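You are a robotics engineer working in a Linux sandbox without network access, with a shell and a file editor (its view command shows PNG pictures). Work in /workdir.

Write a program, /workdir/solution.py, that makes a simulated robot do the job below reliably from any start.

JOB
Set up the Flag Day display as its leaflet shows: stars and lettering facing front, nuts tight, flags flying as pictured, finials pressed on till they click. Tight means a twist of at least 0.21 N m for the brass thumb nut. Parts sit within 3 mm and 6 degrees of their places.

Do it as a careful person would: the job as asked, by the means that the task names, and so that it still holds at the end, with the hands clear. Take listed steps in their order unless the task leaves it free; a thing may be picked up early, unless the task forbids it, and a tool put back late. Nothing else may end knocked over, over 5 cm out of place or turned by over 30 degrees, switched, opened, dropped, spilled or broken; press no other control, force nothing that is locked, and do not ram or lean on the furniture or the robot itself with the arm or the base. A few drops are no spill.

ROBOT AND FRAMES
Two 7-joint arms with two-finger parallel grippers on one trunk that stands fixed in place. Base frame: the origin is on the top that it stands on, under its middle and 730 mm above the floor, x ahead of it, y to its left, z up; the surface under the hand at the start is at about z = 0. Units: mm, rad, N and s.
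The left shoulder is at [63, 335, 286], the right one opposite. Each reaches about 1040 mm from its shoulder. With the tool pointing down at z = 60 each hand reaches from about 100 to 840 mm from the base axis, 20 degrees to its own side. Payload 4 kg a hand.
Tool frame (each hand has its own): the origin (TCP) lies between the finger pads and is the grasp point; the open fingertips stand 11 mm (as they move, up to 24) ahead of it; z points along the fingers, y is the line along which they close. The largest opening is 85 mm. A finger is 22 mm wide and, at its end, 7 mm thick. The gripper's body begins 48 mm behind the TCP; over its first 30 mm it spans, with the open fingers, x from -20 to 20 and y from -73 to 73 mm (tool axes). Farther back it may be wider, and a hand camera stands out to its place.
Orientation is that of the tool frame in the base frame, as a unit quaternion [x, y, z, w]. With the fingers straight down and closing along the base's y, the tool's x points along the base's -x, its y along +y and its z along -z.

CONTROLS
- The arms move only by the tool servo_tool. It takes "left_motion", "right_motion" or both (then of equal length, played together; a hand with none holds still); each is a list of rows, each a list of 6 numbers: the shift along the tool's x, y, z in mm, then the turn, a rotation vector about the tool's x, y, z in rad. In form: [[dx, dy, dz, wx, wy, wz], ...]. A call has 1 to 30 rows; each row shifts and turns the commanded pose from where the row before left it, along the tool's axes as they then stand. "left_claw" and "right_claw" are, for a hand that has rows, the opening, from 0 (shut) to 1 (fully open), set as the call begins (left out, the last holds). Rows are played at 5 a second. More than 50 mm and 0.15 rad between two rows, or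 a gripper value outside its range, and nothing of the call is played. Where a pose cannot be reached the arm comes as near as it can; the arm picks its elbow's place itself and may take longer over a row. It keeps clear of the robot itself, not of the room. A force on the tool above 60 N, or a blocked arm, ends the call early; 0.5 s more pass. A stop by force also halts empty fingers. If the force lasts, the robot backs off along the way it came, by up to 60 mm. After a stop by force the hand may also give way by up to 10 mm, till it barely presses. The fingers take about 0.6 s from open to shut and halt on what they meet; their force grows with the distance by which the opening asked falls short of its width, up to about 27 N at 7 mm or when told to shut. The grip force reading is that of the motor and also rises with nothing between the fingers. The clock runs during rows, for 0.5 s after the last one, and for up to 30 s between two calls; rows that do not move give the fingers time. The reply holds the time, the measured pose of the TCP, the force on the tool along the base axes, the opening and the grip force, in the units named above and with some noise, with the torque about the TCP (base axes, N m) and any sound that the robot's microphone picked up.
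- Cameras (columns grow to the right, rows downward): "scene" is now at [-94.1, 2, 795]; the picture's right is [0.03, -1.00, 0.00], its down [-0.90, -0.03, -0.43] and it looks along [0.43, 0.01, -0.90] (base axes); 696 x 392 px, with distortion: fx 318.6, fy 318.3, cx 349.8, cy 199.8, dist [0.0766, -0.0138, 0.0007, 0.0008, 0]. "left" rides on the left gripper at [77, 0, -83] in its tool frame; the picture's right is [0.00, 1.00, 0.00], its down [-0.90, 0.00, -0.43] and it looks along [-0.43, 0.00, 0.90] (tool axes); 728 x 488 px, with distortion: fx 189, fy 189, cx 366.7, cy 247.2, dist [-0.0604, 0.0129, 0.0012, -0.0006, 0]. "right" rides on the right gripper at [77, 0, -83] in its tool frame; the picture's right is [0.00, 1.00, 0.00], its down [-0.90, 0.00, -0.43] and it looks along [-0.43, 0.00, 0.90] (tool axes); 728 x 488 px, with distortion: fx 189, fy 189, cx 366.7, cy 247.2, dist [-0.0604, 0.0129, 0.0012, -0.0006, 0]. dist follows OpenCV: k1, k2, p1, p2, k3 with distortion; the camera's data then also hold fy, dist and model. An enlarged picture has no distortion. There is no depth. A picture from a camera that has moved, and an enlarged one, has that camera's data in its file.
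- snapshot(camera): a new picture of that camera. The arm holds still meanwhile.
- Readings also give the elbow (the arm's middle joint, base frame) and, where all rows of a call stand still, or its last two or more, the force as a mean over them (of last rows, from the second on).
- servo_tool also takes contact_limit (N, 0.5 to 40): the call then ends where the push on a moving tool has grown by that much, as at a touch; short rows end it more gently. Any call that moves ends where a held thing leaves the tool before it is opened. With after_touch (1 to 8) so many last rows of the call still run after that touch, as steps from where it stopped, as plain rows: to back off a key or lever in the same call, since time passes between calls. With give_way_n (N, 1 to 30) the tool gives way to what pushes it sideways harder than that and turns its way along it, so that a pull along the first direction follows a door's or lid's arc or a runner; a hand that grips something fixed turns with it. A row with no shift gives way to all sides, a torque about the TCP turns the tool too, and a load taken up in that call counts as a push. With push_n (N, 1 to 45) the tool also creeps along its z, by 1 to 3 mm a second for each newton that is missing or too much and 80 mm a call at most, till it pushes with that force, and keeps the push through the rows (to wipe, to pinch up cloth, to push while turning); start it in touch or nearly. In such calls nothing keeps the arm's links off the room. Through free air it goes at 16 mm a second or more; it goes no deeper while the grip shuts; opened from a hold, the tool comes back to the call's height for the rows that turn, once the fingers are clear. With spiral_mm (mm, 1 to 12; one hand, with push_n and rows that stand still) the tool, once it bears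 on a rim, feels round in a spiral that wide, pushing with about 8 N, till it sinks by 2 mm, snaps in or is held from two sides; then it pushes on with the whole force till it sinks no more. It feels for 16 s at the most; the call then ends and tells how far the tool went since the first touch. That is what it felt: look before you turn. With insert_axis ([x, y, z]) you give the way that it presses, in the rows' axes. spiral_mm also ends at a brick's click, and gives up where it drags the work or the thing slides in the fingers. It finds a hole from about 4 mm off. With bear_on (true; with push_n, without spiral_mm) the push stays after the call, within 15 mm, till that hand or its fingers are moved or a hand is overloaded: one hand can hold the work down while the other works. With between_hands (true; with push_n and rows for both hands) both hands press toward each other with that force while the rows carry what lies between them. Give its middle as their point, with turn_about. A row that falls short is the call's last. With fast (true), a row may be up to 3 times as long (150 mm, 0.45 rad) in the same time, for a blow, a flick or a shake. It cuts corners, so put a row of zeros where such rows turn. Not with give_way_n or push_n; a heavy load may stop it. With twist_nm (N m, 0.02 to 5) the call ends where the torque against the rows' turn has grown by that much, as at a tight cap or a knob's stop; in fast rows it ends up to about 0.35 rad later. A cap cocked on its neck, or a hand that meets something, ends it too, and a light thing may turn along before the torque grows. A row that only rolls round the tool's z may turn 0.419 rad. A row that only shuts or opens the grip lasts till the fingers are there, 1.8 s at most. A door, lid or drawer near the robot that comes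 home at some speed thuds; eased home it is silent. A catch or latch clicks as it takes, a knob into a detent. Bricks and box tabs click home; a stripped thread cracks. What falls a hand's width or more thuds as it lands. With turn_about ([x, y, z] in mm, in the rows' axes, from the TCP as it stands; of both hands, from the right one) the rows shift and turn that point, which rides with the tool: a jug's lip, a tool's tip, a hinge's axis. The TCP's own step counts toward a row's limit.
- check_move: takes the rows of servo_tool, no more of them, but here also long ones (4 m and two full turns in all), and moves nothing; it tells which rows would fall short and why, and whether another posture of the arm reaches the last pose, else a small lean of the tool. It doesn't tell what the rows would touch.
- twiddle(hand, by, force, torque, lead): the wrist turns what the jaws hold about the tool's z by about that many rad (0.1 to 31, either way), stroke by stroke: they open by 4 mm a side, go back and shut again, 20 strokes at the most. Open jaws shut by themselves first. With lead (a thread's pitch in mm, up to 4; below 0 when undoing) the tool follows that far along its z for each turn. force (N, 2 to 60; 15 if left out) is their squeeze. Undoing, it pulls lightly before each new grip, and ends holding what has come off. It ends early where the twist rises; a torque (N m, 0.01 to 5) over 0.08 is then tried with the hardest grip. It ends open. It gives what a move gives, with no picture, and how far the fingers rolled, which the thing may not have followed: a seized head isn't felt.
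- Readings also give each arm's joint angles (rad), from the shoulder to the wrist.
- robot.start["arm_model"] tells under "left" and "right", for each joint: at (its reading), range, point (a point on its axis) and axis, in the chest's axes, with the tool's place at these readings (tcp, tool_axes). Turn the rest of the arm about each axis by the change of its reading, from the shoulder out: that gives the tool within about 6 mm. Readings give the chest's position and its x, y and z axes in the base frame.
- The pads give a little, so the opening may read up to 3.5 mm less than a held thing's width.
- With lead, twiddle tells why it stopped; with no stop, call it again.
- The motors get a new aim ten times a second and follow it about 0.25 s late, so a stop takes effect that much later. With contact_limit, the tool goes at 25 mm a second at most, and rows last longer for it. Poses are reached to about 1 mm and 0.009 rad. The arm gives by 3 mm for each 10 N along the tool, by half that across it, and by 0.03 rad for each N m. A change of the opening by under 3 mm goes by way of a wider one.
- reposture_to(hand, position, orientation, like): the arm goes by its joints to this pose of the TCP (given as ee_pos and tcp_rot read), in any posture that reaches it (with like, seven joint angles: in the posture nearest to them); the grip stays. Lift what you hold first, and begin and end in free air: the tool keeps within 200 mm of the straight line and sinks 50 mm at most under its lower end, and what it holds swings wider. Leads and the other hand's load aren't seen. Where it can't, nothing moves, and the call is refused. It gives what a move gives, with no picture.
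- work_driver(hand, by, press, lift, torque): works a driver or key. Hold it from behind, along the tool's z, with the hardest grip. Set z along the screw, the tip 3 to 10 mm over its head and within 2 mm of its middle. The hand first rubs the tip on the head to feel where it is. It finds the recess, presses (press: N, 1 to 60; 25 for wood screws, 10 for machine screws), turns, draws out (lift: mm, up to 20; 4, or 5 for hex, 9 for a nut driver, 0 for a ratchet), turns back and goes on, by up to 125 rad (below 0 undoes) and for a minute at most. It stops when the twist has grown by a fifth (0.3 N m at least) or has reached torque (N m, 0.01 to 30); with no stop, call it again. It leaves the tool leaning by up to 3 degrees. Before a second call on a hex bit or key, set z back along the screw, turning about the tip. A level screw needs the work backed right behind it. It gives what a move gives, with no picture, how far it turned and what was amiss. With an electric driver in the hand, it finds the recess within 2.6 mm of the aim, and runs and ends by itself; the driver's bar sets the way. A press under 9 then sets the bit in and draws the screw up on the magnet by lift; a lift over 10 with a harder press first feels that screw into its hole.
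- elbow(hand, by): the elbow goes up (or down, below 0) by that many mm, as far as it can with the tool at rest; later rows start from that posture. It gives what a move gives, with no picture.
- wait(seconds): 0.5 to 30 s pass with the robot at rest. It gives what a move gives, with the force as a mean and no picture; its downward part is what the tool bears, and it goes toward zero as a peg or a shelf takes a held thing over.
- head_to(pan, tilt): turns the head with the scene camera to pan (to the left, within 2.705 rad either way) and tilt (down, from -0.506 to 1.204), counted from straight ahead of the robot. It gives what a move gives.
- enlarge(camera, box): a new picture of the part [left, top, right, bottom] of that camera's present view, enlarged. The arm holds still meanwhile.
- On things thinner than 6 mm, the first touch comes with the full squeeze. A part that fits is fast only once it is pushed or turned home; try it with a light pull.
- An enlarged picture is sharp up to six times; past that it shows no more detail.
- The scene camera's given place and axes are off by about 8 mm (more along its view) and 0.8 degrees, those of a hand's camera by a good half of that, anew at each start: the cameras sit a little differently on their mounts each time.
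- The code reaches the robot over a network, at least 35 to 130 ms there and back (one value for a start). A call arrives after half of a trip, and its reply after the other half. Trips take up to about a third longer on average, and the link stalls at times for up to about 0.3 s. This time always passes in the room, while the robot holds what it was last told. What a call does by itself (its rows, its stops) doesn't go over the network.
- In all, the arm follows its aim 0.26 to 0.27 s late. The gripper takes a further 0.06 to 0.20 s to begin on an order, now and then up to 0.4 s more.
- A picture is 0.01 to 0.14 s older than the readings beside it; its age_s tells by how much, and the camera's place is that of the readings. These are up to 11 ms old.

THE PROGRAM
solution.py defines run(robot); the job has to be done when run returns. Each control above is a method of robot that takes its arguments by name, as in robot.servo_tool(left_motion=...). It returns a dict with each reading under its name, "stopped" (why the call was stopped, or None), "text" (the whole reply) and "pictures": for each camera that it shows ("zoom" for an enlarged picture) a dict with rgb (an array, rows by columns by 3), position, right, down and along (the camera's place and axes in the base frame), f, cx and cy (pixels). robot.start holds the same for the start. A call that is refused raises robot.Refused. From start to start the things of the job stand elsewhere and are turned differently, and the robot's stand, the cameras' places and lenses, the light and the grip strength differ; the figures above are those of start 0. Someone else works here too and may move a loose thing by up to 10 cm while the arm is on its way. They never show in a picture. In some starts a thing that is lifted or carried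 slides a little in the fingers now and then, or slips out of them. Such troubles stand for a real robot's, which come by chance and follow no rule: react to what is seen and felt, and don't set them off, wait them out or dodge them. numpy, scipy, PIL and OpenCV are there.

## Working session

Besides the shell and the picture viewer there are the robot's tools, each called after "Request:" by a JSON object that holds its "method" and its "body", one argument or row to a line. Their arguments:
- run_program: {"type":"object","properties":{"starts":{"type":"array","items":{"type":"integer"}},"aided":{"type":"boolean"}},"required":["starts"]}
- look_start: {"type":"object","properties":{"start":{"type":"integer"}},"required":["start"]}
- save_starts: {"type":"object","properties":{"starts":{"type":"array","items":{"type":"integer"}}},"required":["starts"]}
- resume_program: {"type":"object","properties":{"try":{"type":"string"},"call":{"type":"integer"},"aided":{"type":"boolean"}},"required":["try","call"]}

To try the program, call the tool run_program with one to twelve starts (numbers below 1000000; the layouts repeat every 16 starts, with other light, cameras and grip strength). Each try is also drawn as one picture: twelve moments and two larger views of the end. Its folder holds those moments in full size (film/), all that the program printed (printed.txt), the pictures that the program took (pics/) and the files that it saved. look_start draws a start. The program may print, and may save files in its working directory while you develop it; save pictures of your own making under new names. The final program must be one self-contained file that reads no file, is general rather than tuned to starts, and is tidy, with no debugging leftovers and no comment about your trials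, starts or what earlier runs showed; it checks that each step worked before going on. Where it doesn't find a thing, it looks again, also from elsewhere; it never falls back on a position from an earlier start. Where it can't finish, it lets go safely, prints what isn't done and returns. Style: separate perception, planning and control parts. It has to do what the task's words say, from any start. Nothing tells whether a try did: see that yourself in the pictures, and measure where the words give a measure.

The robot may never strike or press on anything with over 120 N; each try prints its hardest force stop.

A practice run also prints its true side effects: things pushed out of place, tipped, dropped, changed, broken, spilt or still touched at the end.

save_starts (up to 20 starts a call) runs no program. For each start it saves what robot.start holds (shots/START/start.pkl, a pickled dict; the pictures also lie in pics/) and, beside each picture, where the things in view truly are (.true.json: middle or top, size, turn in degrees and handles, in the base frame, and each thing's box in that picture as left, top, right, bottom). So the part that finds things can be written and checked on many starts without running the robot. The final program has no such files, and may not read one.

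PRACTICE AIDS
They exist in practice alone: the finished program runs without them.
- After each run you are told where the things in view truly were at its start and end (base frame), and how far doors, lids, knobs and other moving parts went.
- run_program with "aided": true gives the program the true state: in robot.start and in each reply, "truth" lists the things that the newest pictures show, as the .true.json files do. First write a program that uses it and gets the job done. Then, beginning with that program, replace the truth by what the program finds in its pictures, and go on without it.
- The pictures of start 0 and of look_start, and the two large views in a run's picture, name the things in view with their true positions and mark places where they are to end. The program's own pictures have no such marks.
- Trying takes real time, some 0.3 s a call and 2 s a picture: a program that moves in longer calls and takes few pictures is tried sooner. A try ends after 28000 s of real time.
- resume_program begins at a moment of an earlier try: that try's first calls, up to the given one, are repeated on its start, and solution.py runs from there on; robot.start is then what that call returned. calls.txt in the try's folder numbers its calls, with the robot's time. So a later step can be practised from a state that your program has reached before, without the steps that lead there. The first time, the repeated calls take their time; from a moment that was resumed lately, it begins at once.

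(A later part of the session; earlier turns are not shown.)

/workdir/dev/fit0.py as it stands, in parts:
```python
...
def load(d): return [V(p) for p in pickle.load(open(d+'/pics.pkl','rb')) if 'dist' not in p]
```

```bash
cd /workdir; cat dev/off.py dev/t8.py dev/kin0.py dev/mont.py; cat solution.py
```

```text
import sys,pickle,glob,time,types
G=types.ModuleType('G'); sys.modules['G']=G
exec(compile(''.join(open(f).read() for f in sorted(glob.glob('/workdir/src/[a-e]_*.py'))),'src','exec'),G.__dict__)
from G import *
from mont import mont
np.set_printoptions(precision=2,suppress=True,linewidth=200)
def overlay(v,items):
    im=v.rgb.copy()
    for shape,pose in items:
        pts,n,h=visible_edges(shape,inverse(v.pose)@pose,v)
        for u,hh in zip(v.project(carry(pose,pts)),h): cv2.circle(im,(int(u[0]*16),int(u[1]*16)),12,(255,255,0) if hh else (0,255,0),-1,cv2.LINE_AA,4)
    return im
def show(T): return '(%.2f %.2f %.2f yaw %.2f tilt %.2f)'%(*T[:3,3],heading(T)/DEG,np.arccos(min(1,abs(T[2,2])))/DEG)
from off import *
s=pickle.load(open('../shots/0/start.pkl','rb'))
def given(p): return from_axes(p['position'],[p['right'],p['down'],p['along']])
p=s['pictures']['right']; tool=frame(s['right_ee_pos'],Rotation.from_quat(s['right_tcp_rot']).as_matrix()); M0=inverse(tool)@given(p)
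P=pickle.load(open('../runs/007_start0/pics.pkl','rb'))
def mk(p,M,wood=None):
    tool=frame(p['tcp'][0],(given(p)@inverse(M0))[:3,:3]); v=View(p,tool@M); v.tool=tool; v.screens=[b.moved(tool) for b in hand_boxes(85)]; v.wood=wood if wood is not None else wood_colour(v); return v
wood=mk(P[5],M0).wood; print(wood)
Z8=[p for p in pickle.load(open('../runs/008_start0/pics.pkl','rb')) if 'dist' not in p]
t=time.time(); vs=[mk(p,M0,wood) for p in Z8[:4]]
fit,M=fit_mount(vs,M0,on_table(352,-64,-100*DEG)); print(fit.support,fit.count,show(fit.pose),fit.values[6:9],fit.values[9:]*1e3,fit.spread[6:9],fit.spread[9:]*1e3,time.time()-t)
vs=[mk(p,M,wood) for p in Z8]; pickle.dump((M0,M,wood),open('m8.pkl','wb'))
ims=[]
for v in [mk(P[6],M,wood),mk(P[7],M,wood),vs[10],vs[11],vs[14],vs[6]]:
    items=[]
    for shapes in ([FOOT],[PLINTH],[ARCH],[NUT,FINIAL],[PLAQUE_IN_HOLDER]):
        t=time.time()
        for sh,f in find_on_table(v,shapes):
            items.append((sh,f.pose)); e=''
            if sh in(FOOT,ARCH): e=face_by_holes(sh,[v],f.pose); e=e is not None and round(heading(e)/DEG)
            if sh is PLAQUE_IN_HOLDER: e=face_by_lettering([v],f.pose); e=e is not None and round(heading(e)/DEG)
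            print('  ',sh.name,show(f.pose),round(f.support,2),f.count,e,round(time.time()-t,2))
    print('--'); ims.append(overlay(v,items))
sv=View(P[0],given(P[0])); sv.wood=wood_colour(sv); t=time.time(); L=find_leaflets(sv); print([show(l) for l in L],time.time()-t)
ims[5]=overlay(sv,[(LEAFLET,l) for l in L])
V2=[vs[15],vs[16]]
for c in FLAGS:
    t=time.time()
    for f in find_staffs(V2,c,np.arange(100,560,2.),np.arange(-500,-150,2.)): print(c,show(f.pose),round(f.support,2),f.count,round(time.time()-t,2))
mont(ims,3)
import numpy as np
from scipy.spatial.transform import Rotation as Rot
class Kin:
    def __init__(s,m,chest):
        s.at=np.array(m['at']); s.rng=np.array(m['range']); s.pt=np.array(m['point'])+chest
        s.ax=np.array(m['axis']); s.ax/=np.linalg.norm(s.ax,axis=1)[:,None]
        s.tcp=np.array(m['tcp'])+chest; u,_,v=np.linalg.svd(np.array(m['tool_axes']).T); s.R=u@v
        s.K=[np.array([[0,-a[2],a[1]],[a[2],0,-a[0]],[-a[1],a[0],0]]) for a in s.ax]; s.K2=[k@k for k in s.K]
    def fk(s,q):
        R=np.eye(3); t=np.zeros(3); P=np.zeros((7,3)); A=np.zeros((7,3)); d=q-s.at
        for i in range(7):
            P[i]=R@s.pt[i]+t; A[i]=R@s.ax[i]
            R=R@(np.eye(3)+np.sin(d[i])*s.K[i]+(1-np.cos(d[i]))*s.K2[i]); t=P[i]-R@s.pt[i]
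        return R@s.tcp+t,R@s.R,P,A
    def ik(s,p,R,q,q3=0.):
        q=np.array(q,float); q[2]=q3; idx=[0,1,3,4,5,6]
        for i in range(60):
            p1,R1,P,A=s.fk(q); e=np.r_[(p-p1)/300,Rot.from_matrix(R@R1.T).as_rotvec()]
            if np.abs(e).max()<1e-4: return (q+np.pi)%(2*np.pi)-np.pi
            J=np.vstack([np.cross(A,p1-P).T/300,A.T])[:,idx]
            d=np.linalg.solve(J.T@J+1e-3*np.eye(6),J.T@e); q[idx]+=d*min(1,.5/np.abs(d).max())
import sys,pickle,cv2,numpy as np
def mont(ims,cols=2,w=None,out='/tmp/a.png'):
    w=w or min(728,1456//cols)
    ims=[cv2.resize(i,(w,int(i.shape[0]*w/i.shape[1])),interpolation=cv2.INTER_AREA) if i.shape[1]!=w else i for i in ims]
    rows=[]
    for k in range(0,len(ims),cols):
        r=ims[k:k+cols]; h=max(i.shape[0] for i in r)
        r=[np.pad(i,((0,h-i.shape[0]),(0,0),(0,0))) for i in r]
        while len(r)<cols: r.append(np.zeros_like(r[0]))
        rows.append(np.hstack(r))
    cv2.imwrite(out,np.vstack(rows)[:,:,::-1])
if __name__=='__main__':
    P=pickle.load(open(sys.argv[1]+'/pics.pkl','rb'))
    Z=[p for p in P if 'dist' not in p]
    mont([Z[int(i)]['rgb'] for i in sys.argv[3:]],int(sys.argv[2]))
import sys,os; sys.path.insert(0,'/workdir/dev')
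from lib0 import *; from kin0 import *
def run(robot):
    b=B(robot); K={h:Kin(robot.start['arm_model'][h],np.array(robot.start['chest position'])) for h in('left','right')}
    def go(h,p,R,q3=0):
        p=np.array(p,float); az=np.arctan2(p[1]-K[h].pt[1][1],p[0]-63)*(1 if h=='right' else -1)
        q=K[h].ik(p,R,[az,.4,0,1.6,0,1.1,0],q3)
        try: r=b.call('reposture_to',hand=h,position=p.tolist(),orientation=Rot.from_matrix(R).as_quat().tolist(),like=q.tolist())
        except robot.Refused as e: print('refused',p,e); return
    go('left',[400,250,330],down(180)); h='right'
    go(h,[300,-150,330],down(180))
    go(h,[480,-70,190],down(180)); b.zoom(h,(482,-39,26),90)
    go(h,[300,-150,330],down(180))
    go(h,[330,-130,260],rv([.9,0,0])@down(90)); b.zoom(h,(330,250,300),500)
    go('left',[330,200,260],down(180));b.zoom(h,(330,200,340),180)
    b.move('left',[330,200,260],down(180),claw=.3);go('left',[330,200,260],down(90));b.zoom(h,(330,200,340),180)
    go('left',[330,450,330],down(90))
    b.zoom(h,(600,-50,150),500); b.zoom(h,(30,0,150),400)
    go(h,[300,-150,330],down(180))
    go(h,[330,0,200],rv([0,.5,0])@down(180)); b.zoom(h,(30,0,100),250)
    b.save()
```

View /workdir/start0/pics/000_scene.png

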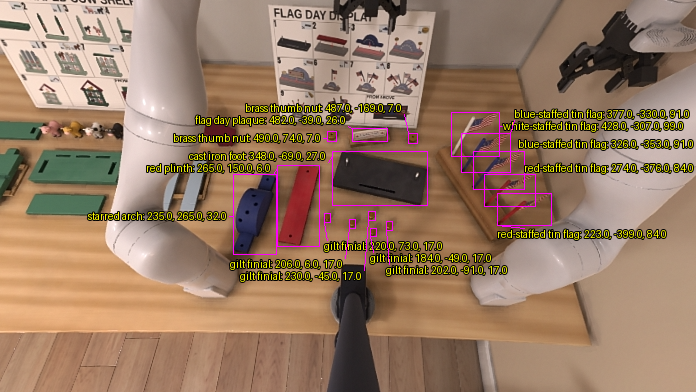

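```bash
cd /workdir; cat dev/lib0.py; python3 dev/mont.py runs/008_start0 3 4 5 9 11 12 14 15 17 18; python3 -c "
import json;d=json.load(open('shots/0/pics/000_scene.true.json'));print(json.dumps(d)[:3500])"; ls shots/0/pics
```

```text
import numpy as np, pickle
from scipy.spatial.transform import Rotation as Rot
def rz(a): return Rot.from_rotvec([0,0,a]).as_matrix()
def rv(v): return Rot.from_rotvec(v).as_matrix()
DOWN=np.diag([-1.,1,-1])
def down(yaw): return rz(np.radians(yaw))@DOWN
class B:
    def __init__(s,robot):
        s.r=robot; s.last=dict(robot.start); s.pics=[]
    def call(s,name,**k):
        r=getattr(s.r,name)(**k); s.last.update(r); return r
    def pose(s,h):
        return np.array(s.last[h+'_ee_pos']),Rot.from_quat(s.last[h+'_tcp_rot']).as_matrix()
    def rows(s,p0,R0,p1,R1,step=40,turn=0.14):
        w=Rot.from_matrix(R0.T@R1).as_rotvec()
        n=int(max(1,np.ceil(np.linalg.norm(p1-p0)/step),np.ceil(np.linalg.norm(w)/turn)))
        out=[];R=R0
        for i in range(n):
            out.append([float(x) for x in np.r_[R.T@(p1-p0)/n,w/n]]); R=R@rv(w/n)
        return out
    def move(s,h,p,R=None,claw=None,step=40,settle=1,**k):
        p0,R0=s.pose(h); p=np.array(p,float)
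        if R is None: R=R0
        rows=s.rows(p0,R0,p,R,step)+[[0]*6]*settle
        while rows:
            a={h+'_motion':rows[:30]}; rows=rows[30:]
            if claw is not None: a[h+'_claw']=claw
            r=s.call('servo_tool',**a,**k)
        p1,R1=s.pose(h)
        print('move',h,np.round(p,1),'err',np.round(p1-p,1),np.round(np.degrees(Rot.from_matrix(R1@R.T).as_rotvec()),2),'q',s.last[h+'_joint angles'],r['stopped'] or '')
        return r
    def keep(s,r,cam,h):
        p=dict(r['pictures'][cam]); p['tcp']=s.pose(h) if h!='scene' else None; p['truth']=r.get('truth'); s.pics.append(p); return p
    def snap(s,h):
        return s.keep(s.call('snapshot',camera=h),h,h)
    def zoom(s,h,pt,half):
        import cv2
        c=s.snap(h) if not hasattr(s,'_c') or s._k!=(h,tuple(s.pose(h)[0].round(0))) else s._c
        s._c=c; s._k=(h,tuple(s.pose(h)[0].round(0)))
        d=np.array(pt)-c['position']; x=np.array([d@c['right'],d@c['down'],d@c['along']])
        u=cv2.projectPoints(x[None],np.zeros(3),np.zeros(3),np.array([[c['f'],0,c['cx']],[0,c['fy'],c['cy']],[0,0,1]]),c['dist'])[0].ravel()
        hw=half*c['f']/x[2]; hh=hw*488/728
        box=[int(max(0,u[0]-hw)),int(max(0,u[1]-hh)),int(min(728,u[0]+hw)),int(min(488,u[1]+hh))]
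        return s.keep(s.call('enlarge',camera=h,box=box),'zoom',h)
    def aim(s,h,pt,dirn,dist,up):
        """camera looks along dirn at pt from dist; picture's up = up"""
        al=np.array(dirn,float); al/=np.linalg.norm(al)
        dn=-np.array(up,float); dn-=al*(dn@al); dn/=np.linalg.norm(dn)
        C=np.c_[np.cross(dn,al),dn,al]
        Ct=np.c_[[0,1,0],[-.9023,0,-.431],[-.431,0,.9023]]
        R=C@Ct.T; u,_,v=np.linalg.svd(R); R=u@v
        return np.array(pt)-al*dist-R@np.array([77,0,-83.]),R
    def save(s): pickle.dump(s.pics,open('pics.pkl','wb'))
{"time_s": 0.0, "things": [{"name": "cast iron foot", "centre": [348.0, -69.0, 27.0], "size": [250.0, 110.0, 54.0], "yaw": -102.0, "tilt": 0, "foot_top_z": [0.0, 54.0], "box": [332, 151, 427, 205]}, {"name": "red plinth", "centre": [265.0, 150.0, 6.0], "size": [232.0, 58.0, 12.0], "yaw": -8.0, "tilt": 0, "foot_top_z": [0.0, 12.0], "box": [277, 165, 319, 246]}, {"name": "starred arch", "centre": [235.0, 265.0, 32.0], "size": [224.0, 54.0, 64.0], "yaw": 169.0, "tilt": 0, "foot_top_z": [0.0, 64.0], "box": [233, 174, 276, 254]}, {"name": "red-staffed tin flag", "centre": [223.0, -399.0, 84.0], "size": [82.0, 8.0, 150.0], "yaw": -66.0, "tilt": 2, "foot_top_z": [7.0, 160.0], "box": [497, 193, 551, 225]}, {"name": "blue-staffed tin flag", "centre": [326.0, -353.0, 91.0], "size": [82.0, 8.0, 165.0], "yaw": -66.0, "tilt": 2, "foot_top_z": [7.0, 175.0], "box": [473, 151, 524, 189]}, {"name": "white-staffed tin flag", "centre": [428.0, -307.0, 99.0], "size": [82.0, 8.0, 180.0], "yaw": -66.0, "tilt": 2, "foot_top_z": [7.0, 190.0], "box": [451, 112, 499, 156]}, {"name": "blue-staffed tin flag", "centre": [377.0, -330.0, 91.0], "size": [82.0, 8.0, 165.0], "yaw": -66.0, "tilt": 2, "foot_top_z": [7.0, 175.0], "box": [461, 133, 510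, 172]}, {"name": "red-staffed tin flag", "centre": [274.0, -376.0, 84.0], "size": [82.0, 8.0, 150.0], "yaw": -66.0, "tilt": 2, "foot_top_z": [7.0, 160.0], "box": [484, 174, 535, 206]}, {"name": "flag day plaque", "centre": [482.0, -39.0, 26.0], "size": [100.0, 6.0, 42.0], "yaw": -79.0, "tilt": 0, "foot_top_z": [5.0, 47.0], "box": [352, 128, 387, 141]}, {"name": "gilt finial", "centre": [220.0, 73.0, 17.0], "size": [16.0, 16.0, 34.0], "yaw": -150.0, "tilt": 0, "foot_top_z": [0.0, 34.0], "box": [324, 213, 330, 222]}, {"name": "gilt finial", "centre": [184.0, -49.0, 17.0], "size": [16.0, 16.0, 34.0], "yaw": 157.0, "tilt": 0, "foot_top_z": [0.0, 34.0], "box": [370, 228, 376, 236]}, {"name": "gilt finial", "centre": [206.0, 6.0, 17.0], "size": [16.0, 16.0, 34.0], "yaw": 161.0, "tilt": 0, "foot_top_z": [0.0, 34.0], "box": [349, 219, 355, 228]}, {"name": "gilt finial", "centre": [202.0, -91.0, 17.0], "size": [16.0, 16.0, 34.0], "yaw": 179.0, "tilt": 0, "foot_top_z": [0.0, 34.0], "box": [386, 221, 392, 230]}, {"name": "gilt finial", "centre": [230.0, -45.0, 17.0], "size": [16.0, 16.0, 34.0], "yaw": -150.0, "tilt": 0, "foot_top_z": [0.0, 34.0], "box": [368, 211, 375, 220]}, {"name": "brass thumb nut", "centre": [490.0, 74.0, 7.0], "size": [28.0, 28.0, 14.0], "yaw": -176.0, "tilt": 0, "foot_top_z": [0.0, 14.0], "box": [327, 131, 336, 141]}, {"name": "brass thumb nut", "centre": [487.0, -169.0, 7.0], "size": [28.0, 28.0, 14.0], "yaw": -169.0, "tilt": 0, "foot_top_z": [0.0, 14.0], "box": [408, 133, 417, 143]}]}
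000_left.json
000_left.png
000_left.true.json
000_right.json
000_right.png
000_right.true.json
000_scene.json
000_scene.png
000_scene.true.json
```

View /tmp/a.png

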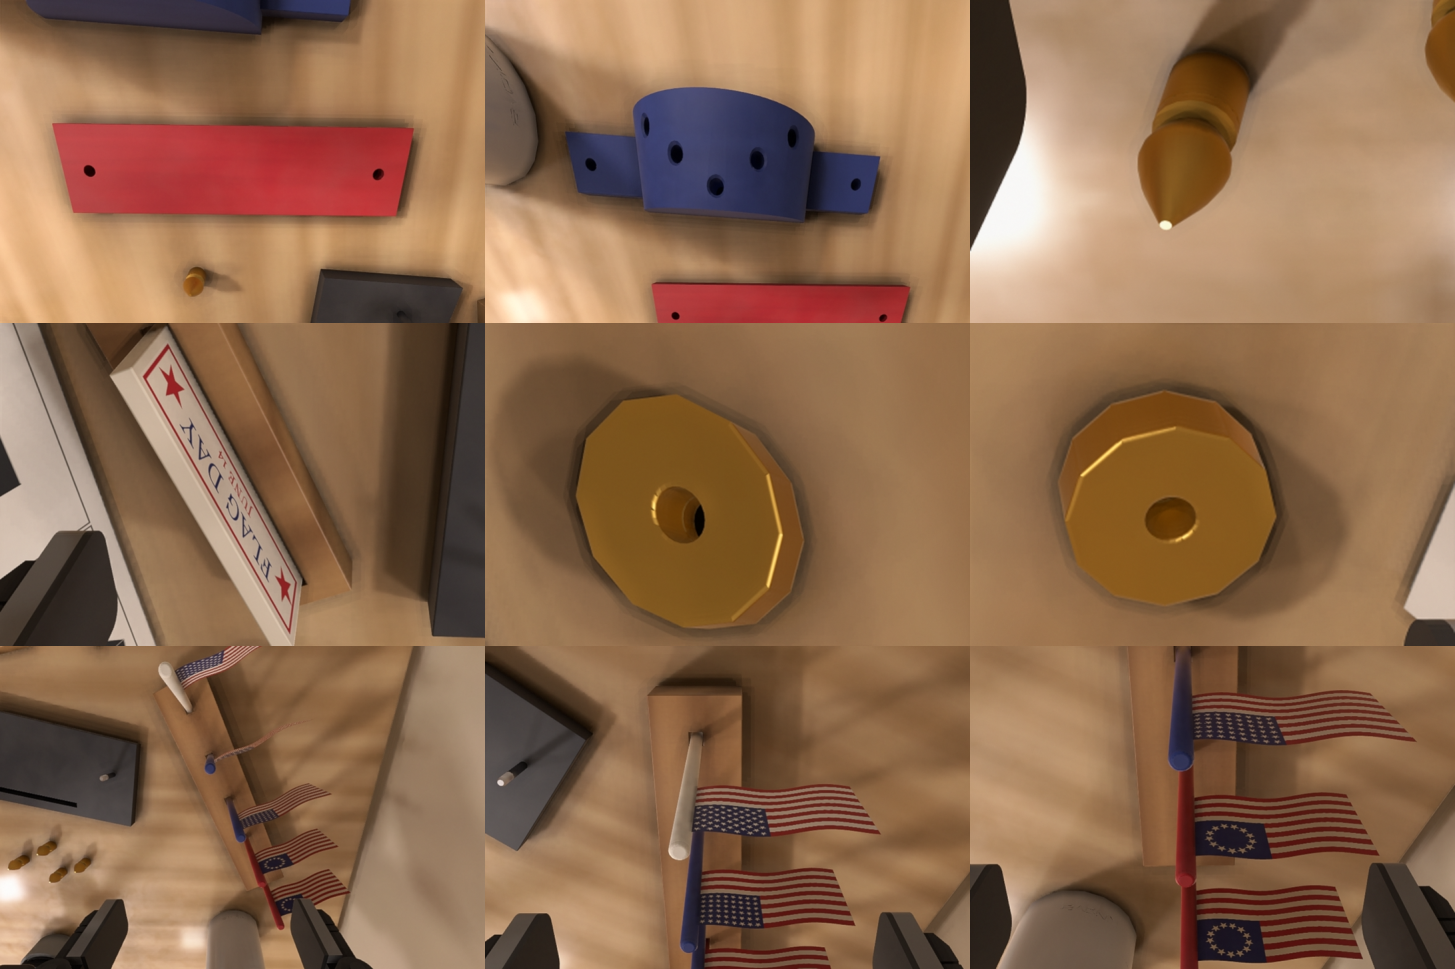

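```bash
cd /workdir; python3 -c "
import pickle,numpy as np
s=pickle.load(open('shots/0/start.pkl','rb'))
print(s.keys())
for k,v in s['arm_model']['right'].items(): print(k,v)
print({k:(v if k!='rgb' else v.shape) for k,v in s['pictures']['scene'].items()})
"; ls runs/00[2-9]*/ runs/002_start0/pics runs/004_start0/pics runs/009_start0/pics; python3 dev/mont.py runs/009_start0 2 1 2 3 4
```

```text
dict_keys(['stopped', 'text', 'clock', 'left_ee_pos', 'left_tcp_rot', 'left_force', 'left_torque', 'left_gripper_width', 'left_grasp_force', 'left_joint angles', 'left_elbow', 'right_ee_pos', 'right_tcp_rot', 'right_force', 'right_torque', 'right_gripper_width', 'right_grasp_force', 'right_joint angles', 'right_elbow', 'chest position', 'chest axes', 'head pan, tilt', 'pictures', 'arm_model'])
at [0.39968, 0.28362, 1.00339, 1.72927, -0.25063, 1.26641, -2.48029]
range [[-3.05433, 3.05433], [-2.19911, 2.19911], [-3.05433, 3.05433], [0.03491, 2.53073], [-3.05433, 3.05433], [-2.04204, 2.04204], [-3.05433, 3.05433]]
point [[60.0, -330.0, -128.3], [62.1, -335.0, 0.0], [118.8, -317.9, 202.0], [176.4, -289.9, 402.5], [336.8, -406.8, 338.5], [416.6, -468.8, 306.7], [416.8, -468.5, 139.2]]
axis [[0.0, 0.0, 1.0], [-0.3891, 0.9212, 0.0], [-0.2577, -0.1089, -0.9601], [0.5367, 0.8101, -0.2359], [-0.7527, 0.5861, 0.2999], [0.6145, 0.7889, 0.0007], [-0.0003, -0.0007, 1.0]]
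slides [False, False, False, False, False, False, False]
tcp [416.8, -468.4, -2.8]
tool_axes [[-1.0, 0.0005, -0.0003], [0.0005, 1.0, 0.0007], [0.0003, 0.0007, -1.0]]
{'position': array([-94.1,   2. , 795. ]), 'right': array([ 0.0293, -0.9996,  0.    ]), 'down': array([-0.9015, -0.0264, -0.4319]), 'along': array([ 0.4317,  0.0127, -0.9019]), 'f': 318.6, 'cx': 349.8, 'cy': 199.8, 'fy': 318.3, 'dist': array([ 0.0766, -0.0138,  0.0007,  0.0008,  0.    ]), 'model': 'radial', 'age_s': 0.039, 'rgb': (392, 696, 3)}
runs/002_start0/:
calls.txt
film
film.png
pics
printed.txt
solution.py

runs/002_start0/pics:
000_left.json
000_left.png
000_right.json
000_right.png
000_scene.json
000_scene.png
002_zoom.json
002_zoom.png
003_zoom.json
003_zoom.png
004_zoom.json
004_zoom.png
005_zoom.json
005_zoom.png
006_zoom.json
006_zoom.png
007_zoom.json
007_zoom.png
008_zoom.json
008_zoom.png

runs/003_start4/:
pics

runs/004_start0/:
calls.txt
film
film.png
pics
pics.pkl
printed.txt
solution.py

runs/004_start0/pics:
000_left.json
000_left.png
000_right.json
000_right.png
000_scene.json
000_scene.png
007_left.json
007_left.png
008_zoom.json
008_zoom.png
009_zoom.json
009_zoom.png
010_zoom.json
010_zoom.png
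011_zoom.json
011_zoom.png
013_left.json
013_left.png
014_zoom.json
014_zoom.png
018_left.json
018_left.png
019_zoom.json
019_zoom.png
021_left.json
021_left.png
023_zoom.json
023_zoom.png
024_zoom.json
024_zoom.png
026_left.json
026_left.png
027_zoom.json
027_zoom.png
029_left.json
029_left.png
030_zoom.json
030_zoom.png
033_right.json
033_right.png
034_zoom.json
034_zoom.png

runs/005_start0/:
calls.txt
film
film.png
pics
pics.pkl
printed.txt
solution.py

runs/006_start0/:
calls.txt
film
film.png
pics
printed.txt
solution.py

runs/007_start0/:
calls.txt
film
film.png
log.txt
pics
pics.pkl
printed.txt
solution.py

runs/007_start3/:
calls.txt
film
film.png
log.txt
pics
pics.pkl
printed.txt
solution.py

runs/007_start7/:
calls.txt
film
film.png
log.txt
pics
pics.pkl
printed.txt
solution.py

runs/008_start0/:
calls.txt
film
film.png
pics
pics.pkl
printed.txt
solution.py

runs/009_start0/:
calls.txt
film
film.png
pics
pics.pkl
printed.txt
solution.py

runs/009_start0/pics:
000_left.json
000_left.png
000_right.json
000_right.png
000_scene.json
000_scene.png
006_right.json
006_right.png
007_zoom.json
007_zoom.png
011_right.json
011_right.png
012_zoom.json
012_zoom.png
014_zoom.json
014_zoom.png
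018_zoom.json
018_zoom.png
020_zoom.json
020_zoom.png
021_zoom.json
021_zoom.png
025_right.json
025_right.png
026_zoom.json
026_zoom.png
```

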